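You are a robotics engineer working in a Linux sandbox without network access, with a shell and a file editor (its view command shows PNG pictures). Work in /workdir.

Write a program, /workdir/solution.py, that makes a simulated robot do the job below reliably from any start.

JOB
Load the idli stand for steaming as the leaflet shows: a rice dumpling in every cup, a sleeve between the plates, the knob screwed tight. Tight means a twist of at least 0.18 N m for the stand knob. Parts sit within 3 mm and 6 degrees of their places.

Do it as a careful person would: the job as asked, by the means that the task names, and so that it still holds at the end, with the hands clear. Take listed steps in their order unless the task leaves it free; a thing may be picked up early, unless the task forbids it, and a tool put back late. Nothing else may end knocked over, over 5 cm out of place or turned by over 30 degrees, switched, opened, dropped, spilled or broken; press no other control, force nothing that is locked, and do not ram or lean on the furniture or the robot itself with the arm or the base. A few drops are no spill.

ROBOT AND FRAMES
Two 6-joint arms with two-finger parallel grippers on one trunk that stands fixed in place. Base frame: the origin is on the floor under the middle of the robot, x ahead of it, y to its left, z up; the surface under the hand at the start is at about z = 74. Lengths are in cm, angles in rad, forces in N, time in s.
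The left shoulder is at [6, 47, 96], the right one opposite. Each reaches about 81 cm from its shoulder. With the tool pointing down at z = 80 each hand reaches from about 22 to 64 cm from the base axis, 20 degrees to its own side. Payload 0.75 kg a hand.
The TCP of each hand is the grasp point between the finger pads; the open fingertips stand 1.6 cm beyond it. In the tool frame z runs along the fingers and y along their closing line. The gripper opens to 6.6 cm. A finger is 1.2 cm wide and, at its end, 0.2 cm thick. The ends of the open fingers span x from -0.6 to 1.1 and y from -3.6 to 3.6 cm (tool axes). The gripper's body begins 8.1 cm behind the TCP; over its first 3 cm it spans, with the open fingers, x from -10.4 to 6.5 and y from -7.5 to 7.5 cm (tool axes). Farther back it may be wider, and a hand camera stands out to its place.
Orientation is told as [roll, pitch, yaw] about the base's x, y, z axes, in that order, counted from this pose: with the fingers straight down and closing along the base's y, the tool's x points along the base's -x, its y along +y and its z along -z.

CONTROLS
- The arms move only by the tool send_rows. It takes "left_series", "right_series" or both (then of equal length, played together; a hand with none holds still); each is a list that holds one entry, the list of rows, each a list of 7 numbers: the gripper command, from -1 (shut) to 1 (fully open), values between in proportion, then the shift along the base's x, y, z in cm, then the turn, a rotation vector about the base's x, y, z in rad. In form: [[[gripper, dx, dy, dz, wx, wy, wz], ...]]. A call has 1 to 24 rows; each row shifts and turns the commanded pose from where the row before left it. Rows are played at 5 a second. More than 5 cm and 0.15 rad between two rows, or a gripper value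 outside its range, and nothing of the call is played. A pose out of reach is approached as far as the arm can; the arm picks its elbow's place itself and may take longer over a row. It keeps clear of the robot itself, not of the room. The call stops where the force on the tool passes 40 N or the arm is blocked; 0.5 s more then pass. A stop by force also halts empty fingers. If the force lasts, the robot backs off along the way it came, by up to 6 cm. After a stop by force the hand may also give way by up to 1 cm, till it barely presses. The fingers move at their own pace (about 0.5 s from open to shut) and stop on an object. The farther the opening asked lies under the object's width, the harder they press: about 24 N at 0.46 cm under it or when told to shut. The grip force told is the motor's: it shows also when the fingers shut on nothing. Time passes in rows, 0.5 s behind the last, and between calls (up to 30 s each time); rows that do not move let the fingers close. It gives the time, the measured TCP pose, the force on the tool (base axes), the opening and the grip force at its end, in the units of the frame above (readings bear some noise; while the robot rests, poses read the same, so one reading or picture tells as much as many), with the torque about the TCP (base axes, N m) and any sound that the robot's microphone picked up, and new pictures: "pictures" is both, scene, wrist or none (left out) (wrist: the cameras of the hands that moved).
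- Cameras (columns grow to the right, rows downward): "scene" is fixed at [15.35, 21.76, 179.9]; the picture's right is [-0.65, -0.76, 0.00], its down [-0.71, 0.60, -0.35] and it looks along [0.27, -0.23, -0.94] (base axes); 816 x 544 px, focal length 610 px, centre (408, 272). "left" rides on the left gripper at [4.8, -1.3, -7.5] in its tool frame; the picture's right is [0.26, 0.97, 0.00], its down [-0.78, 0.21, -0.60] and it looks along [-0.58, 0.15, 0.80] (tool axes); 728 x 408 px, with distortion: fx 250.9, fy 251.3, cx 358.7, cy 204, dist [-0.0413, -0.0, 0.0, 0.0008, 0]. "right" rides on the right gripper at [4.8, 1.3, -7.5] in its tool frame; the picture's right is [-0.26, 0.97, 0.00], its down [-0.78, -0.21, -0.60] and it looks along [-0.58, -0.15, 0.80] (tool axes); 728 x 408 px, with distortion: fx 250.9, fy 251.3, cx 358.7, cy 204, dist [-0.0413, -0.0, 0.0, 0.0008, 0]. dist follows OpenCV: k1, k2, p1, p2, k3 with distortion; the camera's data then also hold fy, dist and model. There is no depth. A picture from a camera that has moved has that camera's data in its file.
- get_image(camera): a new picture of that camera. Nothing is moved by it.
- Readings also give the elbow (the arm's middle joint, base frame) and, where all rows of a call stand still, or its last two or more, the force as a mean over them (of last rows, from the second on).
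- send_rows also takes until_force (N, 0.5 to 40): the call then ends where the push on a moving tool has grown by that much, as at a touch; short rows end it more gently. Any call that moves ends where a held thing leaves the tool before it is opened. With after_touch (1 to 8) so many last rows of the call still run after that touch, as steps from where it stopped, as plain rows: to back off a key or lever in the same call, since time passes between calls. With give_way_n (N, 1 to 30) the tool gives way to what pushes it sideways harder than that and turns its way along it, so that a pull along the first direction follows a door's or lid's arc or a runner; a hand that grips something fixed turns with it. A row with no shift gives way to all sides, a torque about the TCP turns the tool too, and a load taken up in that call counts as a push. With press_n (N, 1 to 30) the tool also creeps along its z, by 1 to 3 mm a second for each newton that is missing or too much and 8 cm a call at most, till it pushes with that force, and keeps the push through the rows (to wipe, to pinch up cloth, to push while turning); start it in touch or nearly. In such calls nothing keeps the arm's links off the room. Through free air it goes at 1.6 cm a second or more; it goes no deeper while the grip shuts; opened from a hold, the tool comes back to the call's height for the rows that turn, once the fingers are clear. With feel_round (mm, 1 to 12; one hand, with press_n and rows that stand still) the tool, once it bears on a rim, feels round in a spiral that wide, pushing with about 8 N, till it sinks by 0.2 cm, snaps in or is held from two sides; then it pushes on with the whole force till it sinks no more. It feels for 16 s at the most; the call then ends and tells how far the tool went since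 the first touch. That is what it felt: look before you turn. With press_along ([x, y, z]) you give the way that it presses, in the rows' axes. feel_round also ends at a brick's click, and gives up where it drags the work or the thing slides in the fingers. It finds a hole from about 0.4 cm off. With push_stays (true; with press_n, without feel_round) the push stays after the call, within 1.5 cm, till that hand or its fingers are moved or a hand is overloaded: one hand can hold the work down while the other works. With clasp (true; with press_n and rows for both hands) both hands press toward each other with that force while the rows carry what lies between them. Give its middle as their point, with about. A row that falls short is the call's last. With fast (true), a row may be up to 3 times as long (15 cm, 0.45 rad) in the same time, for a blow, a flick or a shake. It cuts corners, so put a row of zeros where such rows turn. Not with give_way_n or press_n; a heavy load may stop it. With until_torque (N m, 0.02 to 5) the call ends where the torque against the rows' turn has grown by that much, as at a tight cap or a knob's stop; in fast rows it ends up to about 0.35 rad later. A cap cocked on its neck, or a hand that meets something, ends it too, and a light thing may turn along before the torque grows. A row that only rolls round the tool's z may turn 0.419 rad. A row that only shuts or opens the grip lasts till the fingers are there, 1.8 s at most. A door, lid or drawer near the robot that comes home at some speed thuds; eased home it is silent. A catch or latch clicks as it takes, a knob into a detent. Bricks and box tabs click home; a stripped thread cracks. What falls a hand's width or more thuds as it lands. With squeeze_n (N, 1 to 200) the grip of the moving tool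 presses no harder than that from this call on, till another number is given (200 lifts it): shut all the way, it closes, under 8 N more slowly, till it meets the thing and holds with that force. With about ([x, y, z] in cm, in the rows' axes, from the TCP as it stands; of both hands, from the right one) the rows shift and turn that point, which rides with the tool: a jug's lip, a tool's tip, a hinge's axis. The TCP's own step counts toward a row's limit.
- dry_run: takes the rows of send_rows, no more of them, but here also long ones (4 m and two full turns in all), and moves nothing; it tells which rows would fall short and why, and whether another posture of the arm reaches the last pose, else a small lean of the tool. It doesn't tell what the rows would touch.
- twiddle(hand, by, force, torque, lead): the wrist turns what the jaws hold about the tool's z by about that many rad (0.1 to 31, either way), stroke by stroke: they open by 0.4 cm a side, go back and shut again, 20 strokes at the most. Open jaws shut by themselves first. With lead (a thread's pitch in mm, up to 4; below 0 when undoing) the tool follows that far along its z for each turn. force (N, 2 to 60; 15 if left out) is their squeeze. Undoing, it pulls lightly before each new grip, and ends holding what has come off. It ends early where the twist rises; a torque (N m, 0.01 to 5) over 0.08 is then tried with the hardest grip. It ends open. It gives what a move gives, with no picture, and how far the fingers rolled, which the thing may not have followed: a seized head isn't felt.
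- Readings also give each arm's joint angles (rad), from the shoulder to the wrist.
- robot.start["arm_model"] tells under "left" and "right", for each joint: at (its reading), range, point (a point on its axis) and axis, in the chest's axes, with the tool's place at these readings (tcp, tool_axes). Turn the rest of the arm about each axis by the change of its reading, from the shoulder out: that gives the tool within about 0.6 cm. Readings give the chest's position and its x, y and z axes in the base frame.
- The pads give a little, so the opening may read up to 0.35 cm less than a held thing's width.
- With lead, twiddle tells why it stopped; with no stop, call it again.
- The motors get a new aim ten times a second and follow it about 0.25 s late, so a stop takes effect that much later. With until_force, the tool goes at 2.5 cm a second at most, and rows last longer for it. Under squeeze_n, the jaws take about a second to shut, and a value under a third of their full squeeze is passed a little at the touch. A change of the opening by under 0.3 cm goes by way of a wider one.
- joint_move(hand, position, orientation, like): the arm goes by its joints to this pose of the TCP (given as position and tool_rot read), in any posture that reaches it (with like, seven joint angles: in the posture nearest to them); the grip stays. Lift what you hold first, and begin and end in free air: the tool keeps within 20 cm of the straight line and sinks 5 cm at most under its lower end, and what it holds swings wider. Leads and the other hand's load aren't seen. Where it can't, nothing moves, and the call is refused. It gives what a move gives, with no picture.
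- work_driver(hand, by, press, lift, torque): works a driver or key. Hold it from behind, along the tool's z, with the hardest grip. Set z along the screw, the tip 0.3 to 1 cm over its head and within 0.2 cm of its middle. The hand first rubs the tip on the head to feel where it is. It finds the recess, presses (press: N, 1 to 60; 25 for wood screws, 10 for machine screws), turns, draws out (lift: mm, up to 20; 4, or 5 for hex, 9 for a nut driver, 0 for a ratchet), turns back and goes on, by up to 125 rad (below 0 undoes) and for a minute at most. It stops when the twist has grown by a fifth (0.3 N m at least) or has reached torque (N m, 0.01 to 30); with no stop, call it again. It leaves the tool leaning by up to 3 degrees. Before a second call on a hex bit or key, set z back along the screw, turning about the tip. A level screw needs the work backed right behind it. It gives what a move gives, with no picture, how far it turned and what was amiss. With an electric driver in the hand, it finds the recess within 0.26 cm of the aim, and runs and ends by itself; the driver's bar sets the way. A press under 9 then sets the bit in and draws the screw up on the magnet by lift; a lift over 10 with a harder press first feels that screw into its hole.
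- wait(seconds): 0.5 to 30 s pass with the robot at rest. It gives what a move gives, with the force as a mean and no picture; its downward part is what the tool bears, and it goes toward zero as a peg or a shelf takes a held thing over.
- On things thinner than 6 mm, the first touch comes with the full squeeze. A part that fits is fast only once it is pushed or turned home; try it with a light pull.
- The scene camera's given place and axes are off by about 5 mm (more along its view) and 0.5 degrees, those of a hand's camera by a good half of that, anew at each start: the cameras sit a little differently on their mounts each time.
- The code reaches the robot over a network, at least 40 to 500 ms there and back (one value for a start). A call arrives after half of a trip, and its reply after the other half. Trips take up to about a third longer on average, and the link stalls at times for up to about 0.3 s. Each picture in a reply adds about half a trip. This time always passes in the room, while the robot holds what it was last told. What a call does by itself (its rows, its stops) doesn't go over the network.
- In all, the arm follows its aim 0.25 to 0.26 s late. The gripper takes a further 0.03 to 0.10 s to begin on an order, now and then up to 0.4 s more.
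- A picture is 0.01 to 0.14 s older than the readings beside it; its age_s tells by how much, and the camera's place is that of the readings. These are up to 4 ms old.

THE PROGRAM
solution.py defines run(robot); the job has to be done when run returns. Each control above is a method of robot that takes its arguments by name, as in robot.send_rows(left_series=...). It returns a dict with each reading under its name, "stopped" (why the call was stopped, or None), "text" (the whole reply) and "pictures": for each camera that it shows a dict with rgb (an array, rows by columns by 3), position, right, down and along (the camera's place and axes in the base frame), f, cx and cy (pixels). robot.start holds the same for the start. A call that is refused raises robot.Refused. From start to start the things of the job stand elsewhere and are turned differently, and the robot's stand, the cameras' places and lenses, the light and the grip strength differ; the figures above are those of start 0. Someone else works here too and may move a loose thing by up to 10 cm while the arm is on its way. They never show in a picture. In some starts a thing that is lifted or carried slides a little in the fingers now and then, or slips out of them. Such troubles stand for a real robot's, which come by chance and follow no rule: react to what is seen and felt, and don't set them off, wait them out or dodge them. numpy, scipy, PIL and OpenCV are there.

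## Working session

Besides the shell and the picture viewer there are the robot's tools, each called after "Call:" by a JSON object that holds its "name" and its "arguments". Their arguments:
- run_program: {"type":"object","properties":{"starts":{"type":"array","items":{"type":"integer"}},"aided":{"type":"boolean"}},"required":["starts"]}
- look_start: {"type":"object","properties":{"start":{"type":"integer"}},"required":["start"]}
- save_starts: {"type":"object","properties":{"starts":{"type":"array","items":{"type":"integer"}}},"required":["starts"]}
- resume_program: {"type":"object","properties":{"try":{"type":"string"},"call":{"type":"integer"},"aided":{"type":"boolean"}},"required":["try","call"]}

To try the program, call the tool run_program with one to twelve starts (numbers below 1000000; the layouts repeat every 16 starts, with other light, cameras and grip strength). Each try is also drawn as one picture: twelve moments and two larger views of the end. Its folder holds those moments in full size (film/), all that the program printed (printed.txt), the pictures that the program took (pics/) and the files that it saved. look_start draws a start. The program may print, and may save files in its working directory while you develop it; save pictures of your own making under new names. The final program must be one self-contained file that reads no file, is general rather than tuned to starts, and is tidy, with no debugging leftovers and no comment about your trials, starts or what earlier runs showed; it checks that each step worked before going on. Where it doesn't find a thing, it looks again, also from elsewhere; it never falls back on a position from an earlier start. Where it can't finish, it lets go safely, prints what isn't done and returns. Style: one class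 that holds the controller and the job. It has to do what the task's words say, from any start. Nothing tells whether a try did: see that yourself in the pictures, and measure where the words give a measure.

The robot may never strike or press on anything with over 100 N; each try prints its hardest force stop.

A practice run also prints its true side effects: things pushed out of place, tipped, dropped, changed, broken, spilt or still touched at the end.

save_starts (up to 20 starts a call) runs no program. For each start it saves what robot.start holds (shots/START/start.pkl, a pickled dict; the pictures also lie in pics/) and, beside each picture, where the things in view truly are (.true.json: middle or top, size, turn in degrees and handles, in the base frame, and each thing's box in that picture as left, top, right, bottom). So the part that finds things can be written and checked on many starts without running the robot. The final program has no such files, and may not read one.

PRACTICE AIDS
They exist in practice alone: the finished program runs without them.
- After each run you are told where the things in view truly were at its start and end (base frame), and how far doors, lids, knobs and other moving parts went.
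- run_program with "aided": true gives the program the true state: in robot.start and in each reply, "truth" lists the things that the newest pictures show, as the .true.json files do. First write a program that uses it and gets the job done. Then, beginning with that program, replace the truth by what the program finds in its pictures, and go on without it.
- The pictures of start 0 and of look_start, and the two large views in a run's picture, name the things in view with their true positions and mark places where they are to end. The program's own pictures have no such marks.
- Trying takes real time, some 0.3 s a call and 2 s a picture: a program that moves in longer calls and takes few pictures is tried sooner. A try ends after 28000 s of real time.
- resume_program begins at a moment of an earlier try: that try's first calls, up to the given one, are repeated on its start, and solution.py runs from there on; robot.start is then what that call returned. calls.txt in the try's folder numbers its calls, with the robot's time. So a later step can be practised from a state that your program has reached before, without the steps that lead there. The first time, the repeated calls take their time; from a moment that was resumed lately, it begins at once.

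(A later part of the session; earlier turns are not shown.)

```bash
cd /workdir; ls; ls runs | tail -20; wc -l src/*; cat src/e_job.py
```

```text
dev
mk.sh
pics
runs
shots
solution.py
src
src_v1
src_v2
src_v3
src_v4
src_v5
start0
025_start2
025_start3
025_start4
025_start5
025_start6
025_start7
025_start8
025_start9
026_start32
026_start33
026_start34
026_start35
026_start36
026_start37
026_start38
026_start39
026_start44
026_start45
026_start46
026_start47
  367 src/a_base.py
  205 src/b_find.py
  231 src/c_arm.py
  234 src/d_ctl.py
  694 src/e_job.py
    4 src/z_run.py
 1735 total

    # ------------------------------------------------------------ keeping track of the parts

    @property
    def stand(self):
        return next((t for t in self.loose if t.part is STAND), None)

    def missing(self, part):
        known = self.loose + self.stack + [arm.held for arm in self.arms if arm.held]
        return part.count - sum(t.part is part for t in known)

    def forget(self, thing):
        self.loose = without(self.loose, [thing])

    def placed(self):
        """Whether the stand is where it is loaded."""
        return bool(self.stack) or self.stand is not None and apart(self.stand.place, SITE) < 2.5

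    def on_plate(self, thing):
        """Whether a loose thing lies on the stand's upper plate."""
        return (bool(self.stack) and apart(thing.place, self.stand.place) < PLATE_RADIUS
                and thing.place[2] > self.on_stand(PLATE)[-1].place[2] + 0.8)

    def note(self, finds):
        """Adds those of the finds that can be parts whose places are not known."""
        for f in finds:
            near = self.loose + self.stack
            if self.on_plate(f):
                near = self.upper_load() + [t for t in self.loose if self.on_plate(t)]
            taken = any(apart(middle_of(f), middle_of(t)) < np.sort([f.part.radius, t.part.radius]) @ [0.3, 1] for t in near)
            doubted = sum(t.part is f.part and apart(middle_of(f), middle_of(t)) < 1.5 for t in self.misses) > 1
            if self.missing(f.part) and not taken and not doubted:
                self.loose.append(make_thing(f.part, (*f.place[:2], TABLE) if f.part is STAND else f.place, f.axes))

    def note_large(self, view, parts=(STAND, PLATE, DUMPLING)):
        """Notes the parts on the table that one picture is enough to tell."""
        view = self.off_stand(view)
        for part in parts:
            if self.missing(part):
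                self.note(survey(view, part, TABLE if part is STAND else BOARD))

    def off_stand(self, view):
        return hide(view, [hull for t in self.stack for hull in hulls_of(t)])

    def take_stock(self):
        """Looks over the table with both arms out of the way."""
        for arm in self.arms:
            self.park(arm)
        view = self.overview()
        if self.stack:
            self.trace_stand(view)
        free = self.off_stand(view)
        self.loose = [t for t in self.loose if t.part in (SLEEVE, KNOB) or t.part is STAND and self.placed()
                      or visible(free, trace(free, t.part.rough, t.place, t.axes)[1]).mean() < 0.7]
        self.note_large(view)

    def search(self, spot, fallen=False):
        """Looks at a patch of the table from three sides, and notes the parts whose places are not known."""
        arm = self.left if spot[1] > 8 else self.right
        self.park(self.other(arm))
        self.grip(arm, OPEN)
        on_stand = self.stack and apart(spot, self.stand.place) < PLATE_RADIUS + 4
        deck = self.on_stand(PLATE)[-1].place[2] + DECK if on_stand else BOARD
        aim = vec(spot[0], spot[1], deck) + 3 * heading(bearing(arm.shoulder - spot))
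        steep, flat = self.views(arm, aim, 8, 17, (0, 50, -50)), self.views(arm, aim, 35, 13, (25, -25, 0))
        order = (flat, steep) if apart(spot, arm.shoulder) > 58 else (steep, flat)
        views = list(itertools.islice(itertools.chain(*order), 3))
        for view in views:
            self.note_large(view)
        for part in (KNOB, SLEEVE, DUMPLING):
            if self.missing(part) and on_stand:
                self.note([f for f in survey_views(views, part, [deck], fallen) if self.on_plate(f)])
            if self.missing(part) and part is not DUMPLING:
                self.note(survey_views([self.off_stand(view) for view in views], part, [TABLE, BOARD], fallen))

    def haunts(self, part):
        """Where to look for a part, and whether for a fallen one: first where the scene camera
        suggests that small parts stand, then all over the table, outward from where it was last."""
        for arm in self.arms:
            self.park(arm)
        view = hide(self.overview(), [hull for t in self.loose + self.stack for hull in hulls_of(t)])
        hints = distinct([f for each in (KNOB, SLEEVE) if self.missing(each) for f in candidates(view, each, BOARD)])
        grid = [vec(x, y, BOARD) for x in np.arange(27, 68, 13.0) for y in np.arange(-44, 58, 12.5)]
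        grid = [spot for spot in grid if min(apart(spot, arm.shoulder) for arm in self.arms) < 72]
        grid.sort(key=lambda spot: apart(spot, self.last_places.get(part.name, SITE + [20, 0, 0])))
        return [(f.place, False) for f in hints[:3] if part is KNOB or part is SLEEVE] + [(spot, True) for spot in grid]

    def seek(self, part):
        """The loose parts of a kind, or those of them on the stand. If none is known, it is searched for."""
        spots = None
        while not (found := [t for t in self.loose if t.part is part]):
            spots = self.haunts(part) if spots is None else spots
            if not spots:
                self.misses.clear()
                raise RuntimeError(f"no {part.name} is to be seen")
            self.search(*spots.pop(0))
        return [t for t in found if self.on_plate(t)] or found

    # ------------------------------------------------------------ taking and leaving

    def ease(self, arm, thing, R):
        """How well the hand sees and gets at a thing with this attitude; below 0 where it doesn't."""
        p = grasp_point(thing, R)
        path = [joints_for(arm, p + shift, R) for shift in (0, -2 * R[:, 2], -HOVER * R[:, 2], 3 * UP)]
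        if any(q is None for q in path):
            return -9.0
        posts = self.posts(but=thing)
        posts = posts[posts[:, 3] + posts[:, 4] > middle_of(thing)[2]]
        gap = min(gap_to_posts(arm_balls(arm, q, jaws_for(thing.part)), posts) for q in path)
        sight_line = np.linspace([*camera_pose(arm, path[2], arm.error)[0], 0], [*middle_of(thing), 0.4], 20)
        if any(t is thing for t in self.loose) and gap_to_posts(sight_line[:-2], posts) < 0:
            return -1.0
        posture = (min(min(q[4] for q in path), 0.7) + min(path[0][2] - ELBOW_BEND, 0.8)
                   + 5 * min(arm.limits[1][1] - path[0][1], 0.1))
        return gap - 0.2 if gap < 0.2 else min(gap, 1.3) + posture - 0.1 * abs(path[0][3]) - 0.1 * abs(path[0][5])

    def best_attitude(self, arm, thing, tilts, turns=range(-90, 91, 15)):
        """The easiest attitude for a thing, with its ease."""
        options = [attitude(bearing(thing.place - arm.shoulder) + deg(turn), deg(tilt))
                   for tilt in tilts for turn in turns]
        return max(((self.ease(arm, thing, R), R) for R in options), key=lambda option: option[0])

    def close_on(self, arm, thing, R, higher=0.0):
        """Brings the open fingers around a thing from nearby, and shuts them."""
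        p = grasp_point(thing, R) + higher * UP
        self.move(arm, p - 2.5 * R[:, 2], R)
        self.move(arm, p, R, speed=5.0, within=0.15, relax=True)
        self.grip(arm, 0, squeeze_n=thing.part.squeeze)
        arm.gripped = max(arm.width, thing.part.width - 0.3)
        if abs(arm.width - thing.part.width + 0.1) > 0.4:
            raise RuntimeError(f"the {thing.part.name} was not gripped well")

    def take(self, arm, thing, R):
        """Picks up a loose thing with this attitude."""
        part = thing.part
        self.park(self.other(arm))
        self.grip(arm, jaws_for(part))
        self.travel(arm, grasp_point(thing, R) - HOVER * R[:, 2], R)
        pose = {} if upright(thing.axes) else dict(lean=0.1, axes=thing.axes)
        found = locate(self.look(arm), part, thing.place, 1.6, 0.9, **pose)
        if found is None or pose and found.quality < 0.62:
            self.misses.append(thing)
            self.lost.append(thing)
            self.forget(thing)
            raise RuntimeError(f"the {part.name} is not where it was")
        vars(thing).update(vars(make_thing(part, found.place, found.axes)))
        self.close_on(arm, thing, R)
        self.forget(thing)
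        hold(arm, thing)
        arm.held.offset[1] = 0
        if part is STAND and apart(thing.place, arm.shoulder) > 50:
            self.carry(arm, vec(min(thing.place[0], 44), thing.place[1], thing.place[2] + 1.2), R, learn=False)
        self.carry(arm, np.r_[in_hand(arm).place[:2], thing.place[2] + 3], R, speed=6.0, within=0.8)

    def inspect(self, arm):
        """Measures how the held part sits in the fingers, in which it may have swung; gives the picture."""
        view, held = self.look(arm), in_hand(arm)
        pivot = held.place + held.part.grasp * held.axes[:, 2]
        lean, swings = (0.06, (0, 5, -5, 10, -10, 15, -15)) if held.part is PLATE else (0.04, (0, 10, -10))
        for swing in (rot(deg(angle) * arm.R[:, 1]) for angle in swings):
            found = locate(view, held.part, pivot + swing @ (held.place - pivot), 0.6, 0.8, lean, swing @ held.axes,
                           lenient=held.part is KNOB)
            if found and found.quality > 0.66:
                hold(arm, found)
                break
        return view

    def carry(self, arm, place, R, **options):
        """Moves the held thing straight to a place nearby."""
        self.move(arm, place - R @ arm.held.offset, R, **options)

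    def release(self, arm, spare=1.6):
        """Opens the fingers and draws them back along their length."""
        arm.held, arm.load = None, 0.0
        self.grip(arm, min(arm.width + spare, OPEN))
        self.move(arm, arm.p - HOVER * arm.R[:, 2], arm.R, speed=6.0)

    def lower(self, arm, place, R, first=1.0):
        """Lets the held thing down over a place, in small steps from the height first on, till it rests.
        A dumpling is held too softly to be felt, and goes by its height."""
        self.carry(arm, place + first * UP, R, speed=4.0, within=0.3)
        for height in np.arange(first - 0.4, -0.3 if arm.held.part is DUMPLING else -2.1, -0.4):
            self.carry(arm, place + height * UP, R, speed=4.0, learn=False)
            if in_hand(arm).place[2] - place[2] - height > 0.35 + 0.04 * arm.load:
                break
        self.press(arm, 0)

    def set_aside(self, arm):
        """Puts the held thing on a free patch of the table, as upright as the hand can hold it there."""
        part = arm.held.part
        spots = [make_thing(part, (x, arm.sign * y, TABLE)) for x in (30, 33, 27) for y in (22, 28, 34)]
        spot = max(spots, key=lambda s: min([apart(s.place, t.place) - t.part.radius - part.radius
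                                             for t in self.loose] + [5]))
        tilt = math.degrees(righting(part, arm.held.turn[:, 2])[0])
        R = self.best_attitude(arm, spot, [tilt], range(-180, 180, 15))[1]
        landed = Record(part=part, place=np.zeros(3), axes=R @ arm.held.turn)
        place = spot.place - np.vstack(hulls_of(landed))[:, 2].min() * UP
        self.travel(arm, place + 3 * UP - R @ arm.held.offset, R)
        self.lower(arm, place, R, first=2.5 if part is STAND else 1.0)
        self.loose.append(make_thing(part, spot.place, landed.axes if part is PLATE else EYE))
        self.release(arm)

    def put_right(self, things):
        """Sets one of these things on a free patch, upright if that can be done; else a dumpling that hems it in."""
        options = []
        for thing, arm in itertools.product(things, self.arms):
            axis = thing.axes[:, 2]
            yaws = bearing(axis) + vec(0, TAU / 2) if abs(axis[2]) < 0.7 else np.arange(24) * TAU / 24
            for R in (attitude(yaw, deg(tilt)) for yaw in yaws for tilt in range(-39, 55, 6)):
                ease, lean = self.ease(arm, thing, R), righting(thing.part, R.T @ axis)[1]
                if ease > 0:
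                    options.append((ease - 8 * lean - 20 * (arm is self.left), arm, thing, R))
        for dumpling in [] if options else self.loose:
            distance = min(apart(dumpling.place, middle_of(t)) for t in things)
            if dumpling.part is DUMPLING and 0 < distance < 9:
                ease, R = self.best_attitude(self.right, dumpling, (12, 20, 28, 36))
                if ease > 0:
                    options.append((-distance, self.right, dumpling, R))
        if not options:
            raise RuntimeError(f"the {things[0].part.name} is out of the hands' reach")
        _, arm, thing, R = max(options, key=lambda option: option[0])
        self.take(arm, thing, R)
        self.set_aside(arm)

    def fetch(self, part, tilts):
        """Takes a sleeve or the knob upright into the right hand, with one of these tilts; gives the attitude."""
        for _ in range(6):
            things = self.seek(part)
            options = [(*self.best_attitude(self.right, t, tilts), t) for t in things if upright(t.axes)]
            ease, R, thing = max(options, key=lambda option: option[0], default=(-1, None, None))
            if ease > 0:
                self.take(self.right, thing, R)
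                return R
            self.put_right(things)
        raise RuntimeError(f"the {part.name} is not to be got at")

    # ------------------------------------------------------------ what is on the stand

    def on_stand(self, part):
        return [t for t in self.stack if t.part is part]

    def unstack(self, things):
        self.stack = without(self.stack, things)

    def rod_top(self):
        return self.stand.place + ROD_TOP * UP

    def seat(self):
        """Where the next part comes to rest on the rod."""
        height = COLLAR_TOP + HUB_TOP * len(self.on_stand(PLATE)) + SLEEVE_TOP * len(self.on_stand(SLEEVE))
        return self.stand.place + height * UP

    def shift_stand(self, place):
        shift = np.r_[(place - self.stand.place)[:2], 0]
        for t in self.stack + [self.stand]:
            t.place = t.place + shift

    def cups(self):
        """Where dumplings sit in the upper plate, the farthest from the right arm first."""
        plate = self.on_stand(PLATE)[-1]
        return sorted((plate.place + plate.axes @ cup + CUP_FLOOR * UP for cup in cup_places()),
                      key=lambda cup: -apart(cup, self.right.shoulder))

    def upper_load(self):
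        """The parts that are on the upper plate."""
        return [t for t in self.stack if t.place[2] > self.on_stand(PLATE)[-1].place[2]]

    def empty_cups(self):
        return [cup for cup in self.cups() if all(apart(cup, t.place) > 2.5 for t in self.upper_load())]

    def off_centre(self):
        """The dumplings on the upper plate that lie too far from the middles of their cups."""
< truncated lines 314-436 >
...er(self, arm, R, back=0.0):
        """Brings the held part above the rod, or so much short of it."""
        place = self.rod_top() + 2.5 * UP - back * heading(bearing(R[:, 2]))
        self.travel(arm, place - R @ arm.held.offset, R)

    def aim_plate(self, arm, R):
        """Holds a plate level and rightly turned over the rod; gives the rod's top and the attitude."""
        self.hover(arm, R)
        self.inspect(arm)
        yaw = bearing(in_hand(arm).axes[:, 0])
        R = rz(yaw + wrap(self.wanted_yaw(self.on_stand(PLATE)) - yaw, TAU / 4)) @ arm.held.turn.T
        self.carry(arm, self.rod_top() + 1.8 * UP, R, speed=5.0, within=0.2, relax=True)
        return np.r_[(in_hand(arm).place + self.watch_plate(arm))[:2], self.rod_top()[2]], R

    def aim_sleeve(self, arm, R):
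        """Holds a sleeve upright over the rod; gives the rod's top and the attitude."""
        self.hover(arm, R, back=3 + self.rod_top()[2] - self.seat()[2])
        before = self.stand.place
        rise = self.find_stand(arm)
        if apart(before, self.stand.place) < 0.6:
            self.shift_stand(before)
        R = rz(bearing((R @ arm.held.turn)[:, 0])) @ arm.held.turn.T
        self.carry(arm, self.rod_top() + 1.6 * UP, R, speed=5.0, within=0.2, relax=True)
        rod = locate_rod(self.inspect(arm), self.stand.place, self.seat()[2] - TABLE)
        if rod is None or apart(rod.place, self.stand.place) > 0.6:
            raise RuntimeError("the rod is not where it was")
        return rod.place + rise * UP, R

    def push_down(self, arm, R, top, depths):
        """Slides the held part down the rod to these depths below its top; False where it sticks."""
        self.carry(arm, top + 0.6 * UP, R, speed=2.0, within=0.1)
        for depth in depths:
            self.carry(arm, top - depth * UP, R, speed=1.5 if depth < 2 else 4.0, learn=False)
            if in_hand(arm).place[2] > top[2] - depth + (0.6 if depth < 1.2 else 0.9):
                return False
        return True

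    def nudges(self, R):
        """The small shifts with which a part is tried on the rod, one after the other."""
        along = bearing(R[:, 2] - R[:, 0])
        return [0 * UP] + [0.16 * heading(along + deg(angle)) for angle in (0, 180, 90, -90)] + [0 * UP]

    def slide_on(self, arm, R, aim):
        """Puts the held part on the rod and down on the stack."""
        for nudge in self.nudges(R):
            top, R = aim(arm, R)
            way = self.rod_top()[2] - self.seat()[2] + 0.1
            if self.push_down(arm, R, top + nudge, [1.0, *np.linspace(1.8, way, int(way / 3) + 2)]):
                return self.release(arm)
            self.carry(arm, top + 2.5 * UP, R, speed=4.0, learn=False)
        raise RuntimeError(f"the {arm.held.part.name} does not go on the rod")

    def regrip(self, arm, height):
        """Lets go of the knob, turns the wrist back and grips again with the tool at a height."""
        self.press(arm, 0)
        place = np.r_[arm.p[:2], height]
        self.grip(arm, KNOB.width + 1.0)
        self.roll(arm, -STROKE)
        self.move(arm, place, arm.R, speed=2.0, learn=False, relax=True)
        self.grip(arm, 0)
        if abs(arm.width - KNOB.width) > 0.4:
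            raise RuntimeError("the knob was not gripped well")

    # ------------------------------------------------------------ the steps of the job

    def prepare(self):
        for arm in self.arms:
            self.jump(arm, joints_for(arm, *self.rest_pose(arm)))
        self.calibrate()
        self.take_stock()
        self.ready = True

    def bring_stand(self):
        """Carries the stand by its rod to where both arms reach it."""
        arm, stand = self.left, self.seek(STAND)[0]
        self.take(arm, stand, self.best_attitude(arm, stand, [48], (-30, -40, -20, 30))[1])
        for place in (vec(SITE[0] + 1, stand.place[1], TABLE), SITE):
            R = attitude(bearing(place - arm.shoulder) - deg(30), deg(48))
            self.travel(arm, place + 3 * UP - R @ arm.held.offset, R)
            self.carry(arm, place + 3 * UP, R, within=0.6)
        self.lower(arm, SITE, R, first=2.5)
        self.loose.append(make_thing(STAND, SITE))
        self.release(arm, 3.0)
        self.review()

    def add_plate(self):
        """Holds a plate by two flats of its eight-sided hub, so that its turn in the hand stays."""
        arm, count = self.left, len(self.on_stand(PLATE))
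        plate = min(self.seek(PLATE), key=lambda t: apart(t.place, arm.shoulder))
        wanted, handy = self.wanted_yaw(self.on_stand(PLATE)), bearing(self.stand.place - arm.shoulder) - deg(40)
        last = handy + wrap(wanted + TAU / 16 - handy, TAU / 8)
        first = last + bearing(plate.axes[:, 0]) - wanted - bearing(plate.place - arm.shoulder)
        turn = math.degrees(wrap(first + deg(40), TAU / 4)) - 40
        options = [self.best_attitude(arm, plate, [40], [turn + quarter]) for quarter in (0, 90, -90)]
        self.take(arm, plate, next((R for ease, R in options if ease > 1), options[0][1]))
        self.slide_on(arm, attitude(last, deg(40)), self.aim_plate)
        self.review()
        if len(self.on_stand(PLATE)) == count:
            raise RuntimeError("the plate is not seen on the stand")

    def fill_cup(self, arm, cup, R, drop):
        """Lets the held dumpling, which hovers over a cup, down into it."""
        rise = self.find_stand(arm)
        cup = min(self.cups(), key=lambda each: apart(each, cup))
        self.carry(arm, cup + (rise + drop) * UP, R, speed=5.0, within=0.1, relax=True)
        self.release(arm, 0.9)
        self.stack.append(make_thing(DUMPLING, cup))
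        if not self.empty_cups() or not self.sits(self.look(arm), DUMPLING, cup, rise):
            self.review()

    def add_dumpling(self):
        arm, seat = self.right, make_thing(DUMPLING, self.empty_cups()[0] + DROP * UP)
        leaving = {tilt: self.best_attitude(arm, seat, [tilt], range(-120, 121, 10)) for tilt in (12, 20, 28, 36)}
        for dumpling in sorted(self.seek(DUMPLING), key=lambda t: -t.place[0]):
            taking = {tilt: self.best_attitude(arm, dumpling, [tilt]) for tilt in leaving}
            tilt = max(leaving, key=lambda t: min(taking[t][0], leaving[t][0]) - 0.005 * t)
            if min(taking[tilt][0], leaving[tilt][0]) > 0:
                break
        else:
            return self.put_right(self.seek(DUMPLING))
        self.take(arm, dumpling, taking[tilt][1])
        R = leaving[tilt][1]
        self.travel(arm, seat.place + 3 * UP - R @ arm.held.offset, R)
        self.fill_cup(arm, seat.place, R, DROP)

    def centre_dumpling(self):
        """Takes up a dumpling that lies off the middle of its cup, and puts it in anew."""
        arm, dumpling = self.right, self.off_centre()[0]
        self.touch_ups += 1
        self.unstack([dumpling])
        R = self.best_attitude(arm, make_thing(DUMPLING, dumpling.place + 0.5 * UP), (12, 20, 28), range(-120, 121, 10))[1]
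        self.stack.append(dumpling)
        self.grip(arm, DUMPLING.width + 1.1)
        self.travel(arm, grasp_point(dumpling, R) - HOVER * R[:, 2], R)
        found = locate(self.look(arm), DUMPLING, dumpling.place, 0.6, 0.4)
        if found is None:
            raise RuntimeError("the dumpling is not where it was")
        self.unstack([dumpling])
        self.close_on(arm, found, R, higher=0.45)
        hold(arm, found)
        self.carry(arm, found.place + 3 * UP, R, speed=5.0, relax=True)
        self.fill_cup(arm, dumpling.place, R, DROP - 0.45)

    def turn_plate(self):
        """Turns the upper plate on the rod by its hub till it sits staggered."""
        arm, plate, error = self.right, self.on_stand(PLATE)[-1], self.stagger_error()
        self.touch_ups += 1
        own = bearing(plate.place - arm.shoulder)
        R = attitude(own + wrap(bearing(plate.axes[:, 0]) + TAU / 16 - own, TAU / 8), 0)
        self.grip(arm, PLATE.width + 1.2)
        self.travel(arm, grasp_point(plate, R) + HOVER * UP, R)
        found = self.measure_plate(self.look(arm), 1.0)
        if found is None:
            raise RuntimeError("the plate is not where it was")
        self.close_on(arm, found, R)
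        self.move(arm, arm.p, rz(-error) @ arm.R, learn=False, relax=True)
        self.release(arm, 1.2)
        self.review()

    def add_sleeve(self):
        arm, self.settled = self.right, len(self.on_stand(PLATE))
        R = self.fetch(SLEEVE, (42, 45, 48, 51, 54))
        R = attitude(bearing(self.stand.place - arm.shoulder) + deg(28), math.acos(-R[2, 2]))
        self.slide_on(arm, R, self.aim_sleeve)
        self.review(make_thing(SLEEVE, self.seat()))

    def add_knob(self):
        """Sets the knob on the rod from above and gives it a first turn."""
        arm, self.settled = self.right, PLATE.count
        self.fetch(KNOB, [0])
        R = attitude(bearing(self.stand.place - arm.shoulder) + deg(75), 0)
        for nudge in self.nudges(R):
            self.hover(arm, R)
            self.carry(arm, self.rod_top() + 1.2 * UP, R, speed=5.0, within=0.2, relax=True)
            top = self.find_stand(arm) * UP + self.rod_top() + nudge
            if self.push_down(arm, R, top, [1.0]) and in_hand(arm).place[2] < top[2] - 0.35:
                arm.held = None
                self.stack.append(make_thing(KNOB, self.rod_top() - 0.65 * UP))
                self.roll(arm, STROKE)
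                self.press(arm, 0)
                return self.release(arm, 1.0)
            self.carry(arm, top + 2.5 * UP, R, speed=4.0, learn=False)
        raise RuntimeError("the knob does not go on the rod")

    def tighten(self):
        """Screws the knob down and tight, bearing down on it so that the stand does not turn along."""
        arm, knob = self.right, self.on_stand(KNOB)[0]
        R = attitude(bearing(self.stand.place - arm.shoulder), 0)
        self.grip(arm, KNOB.width + 1.0)
        self.travel(arm, grasp_point(knob, R) + HOVER * UP, R)
        found = self.measure_plate(self.look(arm), 1.2)
        if found is None:
            raise RuntimeError("the stand is not where it was")
        self.close_on(arm, knob, R)
        torques, turned = [0.0], 0.0
        while torques[-1] < TIGHT:
            if turned > 55 or sum(torque > SNUG for torque in torques) > 40:
                raise RuntimeError("the knob does not get tight")
            step, force = (0.15, 22) if max(torques[-2:]) > SNUG else (0.45, 10)
            if arm.q[5] + step > STROKE + 0.15:
                self.regrip(arm, grasp_point(knob, R)[2])
            self.press(arm, force)
            torques.append(self.roll(arm, arm.command[5] + step))
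            turned += step
            knob.place[2] = max(knob.place[2] - PITCH * step / TAU, self.seat()[2])
        self.press(arm, 0)
        self.release(arm, 1.2)
        self.review()
        self.tight = self.on_stand(KNOB)[0].place[2] < self.seat()[2] + 0.35
        if not self.tight:
            raise RuntimeError("the knob has not come down on the plate")

    # ------------------------------------------------------------ the job

    def next_step(self):
        """The leaflet's next step, judged by what is on the stand; None when all is done."""
        plates = len(self.on_stand(PLATE))
        if not self.ready:
            return self.prepare
        if not self.placed():
            return self.bring_stand
        if plates == len(self.on_stand(SLEEVE)):
            return self.add_plate
        if self.empty_cups():
            return self.add_dumpling
        if self.off_centre():
            return self.centre_dumpling
        if self.on_stand(KNOB):
            return None if self.tight else self.tighten
        if abs(self.stagger_error()) > deg(2.5 if self.touch_ups < 8 else 5):
            return self.turn_plate
        return self.add_sleeve if plates < PLATE.count else self.add_knob

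    def free(self, arm):
        """Brings a hand that met with trouble into free air, and puts down what it holds."""
        self.call("wait", seconds=0.5)
        if arm.held and arm.width < 0.78 * arm.gripped:
            self.lost.append(in_hand(arm))
            arm.held = None
        arm.load *= bool(arm.held)
        if arm.held:
            at = in_hand(arm).place
            on_rod = self.stand and apart(at, self.stand.place) < 1.5
            way = max(TABLE + ROD_TOP + 1.5 - at[2] if on_rod else 0, 1.5) * UP
        else:
            self.grip(arm, max(arm.opening, min(arm.gripped + 1.5, OPEN)))
            way = -HOVER * arm.R[:, 2] * (self.gaps(arm, [arm.q])[0] < 3 or arm.p[2] < 85)
        if arm.adrift:
            count = int(norm(way)) + 1
            self.send(arm, [np.r_[way / count, 0, 0, 0]] * count)
            self.jump(arm, arm.q)
        elif norm(way):
            ends = [p for p in (arm.p + way, arm.p + 2 * UP) if joints_for(arm, p, arm.R) is not None]
            if ends:
                self.move(arm, ends[0], arm.R, speed=5.0, learn=False)
        if arm.held:
            self.set_aside(arm)

    def recover(self):
        """After trouble: frees the hands, and looks anew at the table and the stand."""
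        for arm in self.arms:
            self.free(arm)
        self.take_stock()
        if self.placed():
            self.review()
        while self.lost:
            thing = self.lost.pop()
            self.last_places[thing.part.name] = thing.place
            if self.missing(thing.part):
                self.search(thing.place, fallen=True)

    def attempt(self, step, *arguments):
        """Does a step; False if it met with trouble."""
        try:
            step(*arguments)
        except (RuntimeError, self.robot.Refused) as trouble:
            print(f"Trouble: {trouble}.")
            return False
        return True

    def work(self):
        """Does step after step, till all is done or nothing more has come on the stand for long."""
        step, most, idle, since = self.next_step(), 0, 0, self.clock
        while step and idle < 24 and self.clock - since < PATIENCE:
            step, idle = self.next_step() if self.attempt(step) else self.recover, idle + 1
            if len(self.stack) > most:
                most, idle, since = len(self.stack), 0, self.clock
        for arm in self.arms:
            if any(self.attempt(self.free, arm) for _ in range(3)):
                self.attempt(self.park, arm)
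        self.report()

    def report(self):
        counts = {part.name: part.count - len(self.on_stand(part)) for part in (PLATE, DUMPLING, SLEEVE, KNOB)}
        undone = [f"{name}s still to be put on: {count}" for name, count in counts.items() if count]
        if self.stack and self.off_centre():
            undone.append("a dumpling lies off the middle of its cup")
        if not self.tight:
            undone.append("the knob is not screwed tight")
        print(f"Not done: {'; '.join(undone)}." if undone else "Done: the stand is loaded and its knob is tight.")
```

```bash
cd /workdir; sed -n 310,440p src/e_job.py
```

```text
    def trace_stand(self, view):
        """Looks all over a picture for the upper plate, in case the loaded stand was moved."""
        plate = self.on_stand(PLATE)[-1]
        found = min(survey(view, PLATE, plate.place[2]), key=lambda f: apart(f.place, plate.place), default=None)
        if found and 1.5 < apart(found.place, plate.place) < 13:
            self.update_stand(found)

    def sits(self, view, part, place, rise):
        """The part as it is seen at about a place, or None; rise is how much too high this picture shows things."""
        shown = place + rise * UP
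        if part is SLEEVE:
            return make_thing(part, place) if has_sleeve(view, shown) else None
        if part is KNOB:
            found = locate(view, KNOB, shown + 0.4 * UP, 0.3, 0.55)
            fits = found and apart(found.place, place) < 0.6 and -0.45 < found.place[2] - shown[2] < 1.1
            return make_thing(part, np.r_[place[:2], found.place[2] - rise]) if fits else None
        view = hide(view, [hull for t in self.on_stand(KNOB) if norm(t.place - view.position) < norm(place - view.position)
                           for hull in hulls_of(t)])
        found = locate(view, DUMPLING, shown, 0.6, 0.15)
        if found is None or apart(found.place, place) > 0.9 or abs(found.place[2] - shown[2]) > 0.35:
            return None
        found = fit(view, dumpling_outline, shown, EYE, [0.5, 0.5, 0.02, 0, 0, 0], start=np.r_[found.place[:2], shown[2]])
        return make_thing(part, found.place - rise * UP if found.seen * found.quality > 0.6 else place)

    def review(self, *expected):
        """Looks at the stand, from more sides if need be, and notes what is on its upper plate."""
        self.park(self.left)
        self.stack += expected
        seen, doubtful = [], None
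        for view in self.views(self.right, self.seat() - 1.5 * UP, 32, 18, (-35, 35, 0)):
            if len(self.on_stand(PLATE)) == len(self.on_stand(SLEEVE)):
                found = locate(view, PLATE, self.seat(), 2.0, 0.6)
                if found and abs(found.place[2] - self.seat()[2]) < 1:
                    self.stack.append(make_thing(PLATE, self.seat(), found.axes))
            if not self.stack:
                found = locate(view, STAND, self.stand.place, 2.0, 0.6)
                if found:
                    return self.shift_stand(found.place)
                continue
            found, plate = self.measure_plate(view, 2.0), self.on_stand(PLATE)[-1]
            if found is None:
                self.trace_stand(view)
                continue
            places = [(DUMPLING, cup) for cup in self.cups()]
            places.append((SLEEVE if len(self.on_stand(PLATE)) < PLATE.count else KNOB, plate.place + HUB_TOP * UP))
            for part, place in places:
                thing = all(apart(place, t.place) > 2.5 for t in seen) and self.sits(view, part, place,
                                                                                     found.place[2] - plate.place[2])
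                if thing:
                    self.unstack([t for t in self.upper_load() if apart(t.place, place) < 2.5])
                    self.stack.append(thing)
                    seen.append(thing)
            doubtful = without(self.upper_load(), seen)
            if not doubtful:
                return
        if doubtful is None:
            if not self.stack:
                self.forget(self.stand)
            raise RuntimeError("the stand is not where it was")
        self.unstack(doubtful)
        raise RuntimeError(f"a {doubtful[0].part.name} is not seen in its place")

    # ------------------------------------------------------------ putting parts on the rod

    def find_stand(self, arm):
        """Measures the held part, and the upper plate beyond it; gives how much too high things show."""
        found = self.measure_plate(self.inspect(arm), 1.2)
        if found is None:
            raise RuntimeError("the stand is not where it was")
        return found.place[2] - self.on_stand(PLATE)[-1].place[2]

    def watch_plate(self, arm):
        """The level shift that brings the held plate over the rod, as the other hand sees it from two sides."""
        top, held, sides, offsets = self.rod_top(), in_hand(arm), [], []
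        for view in self.views(self.other(arm), top - 0.5 * UP, 56, 14, (-35, 35, 0, -50, 50)):
            found = locate(view, PLATE, held.place, 0.9, 0.5, 0.01, held.axes, lenient=True)
            rod = found and locate_rod(hide(view, hulls_of(found)), self.stand.place, self.seat()[2] - TABLE)
            if rod:
                sides.append(heading(bearing(top - view.position) + TAU / 4)[:2])
                offsets.append(sides[-1] @ (rod.place - found.place)[:2])
                if len(sides) > 1 and np.linalg.svd(sides)[1][1] > 0.5:
                    return np.r_[np.linalg.lstsq(np.array(sides), offsets, rcond=None)[0], 0]
        raise RuntimeError("the rod's end is not to be seen from two sides")

    def hover(self, arm, R, back=0.0):
        """Brings the held part above the rod, or so much short of it."""
        place = self.rod_top() + 2.5 * UP - back * heading(bearing(R[:, 2]))
        self.travel(arm, place - R @ arm.held.offset, R)

    def aim_plate(self, arm, R):
        """Holds a plate level and rightly turned over the rod; gives the rod's top and the attitude."""
        self.hover(arm, R)
        self.inspect(arm)
        yaw = bearing(in_hand(arm).axes[:, 0])
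        R = rz(yaw + wrap(self.wanted_yaw(self.on_stand(PLATE)) - yaw, TAU / 4)) @ arm.held.turn.T
        self.carry(arm, self.rod_top() + 1.8 * UP, R, speed=5.0, within=0.2, relax=True)
        return np.r_[(in_hand(arm).place + self.watch_plate(arm))[:2], self.rod_top()[2]], R

    def aim_sleeve(self, arm, R):
        """Holds a sleeve upright over the rod; gives the rod's top and the attitude."""
        self.hover(arm, R, back=3 + self.rod_top()[2] - self.seat()[2])
        before = self.stand.place
        rise = self.find_stand(arm)
        if apart(before, self.stand.place) < 0.6:
            self.shift_stand(before)
        R = rz(bearing((R @ arm.held.turn)[:, 0])) @ arm.held.turn.T
        self.carry(arm, self.rod_top() + 1.6 * UP, R, speed=5.0, within=0.2, relax=True)
        rod = locate_rod(self.inspect(arm), self.stand.place, self.seat()[2] - TABLE)
        if rod is None or apart(rod.place, self.stand.place) > 0.6:
            raise RuntimeError("the rod is not where it was")
        return rod.place + rise * UP, R

    def push_down(self, arm, R, top, depths):
        """Slides the held part down the rod to these depths below its top; False where it sticks."""
        self.carry(arm, top + 0.6 * UP, R, speed=2.0, within=0.1)
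        for depth in depths:
            self.carry(arm, top - depth * UP, R, speed=1.5 if depth < 2 else 4.0, learn=False)
            if in_hand(arm).place[2] > top[2] - depth + (0.6 if depth < 1.2 else 0.9):
                return False
        return True

    def nudges(self, R):
        """The small shifts with which a part is tried on the rod, one after the other."""
        along = bearing(R[:, 2] - R[:, 0])
        return [0 * UP] + [0.16 * heading(along + deg(angle)) for angle in (0, 180, 90, -90)] + [0 * UP]

    def slide_on(self, arm, R, aim):
        """Puts the held part on the rod and down on the stack."""
        for nudge in self.nudges(R):
            top, R = aim(arm, R)
```

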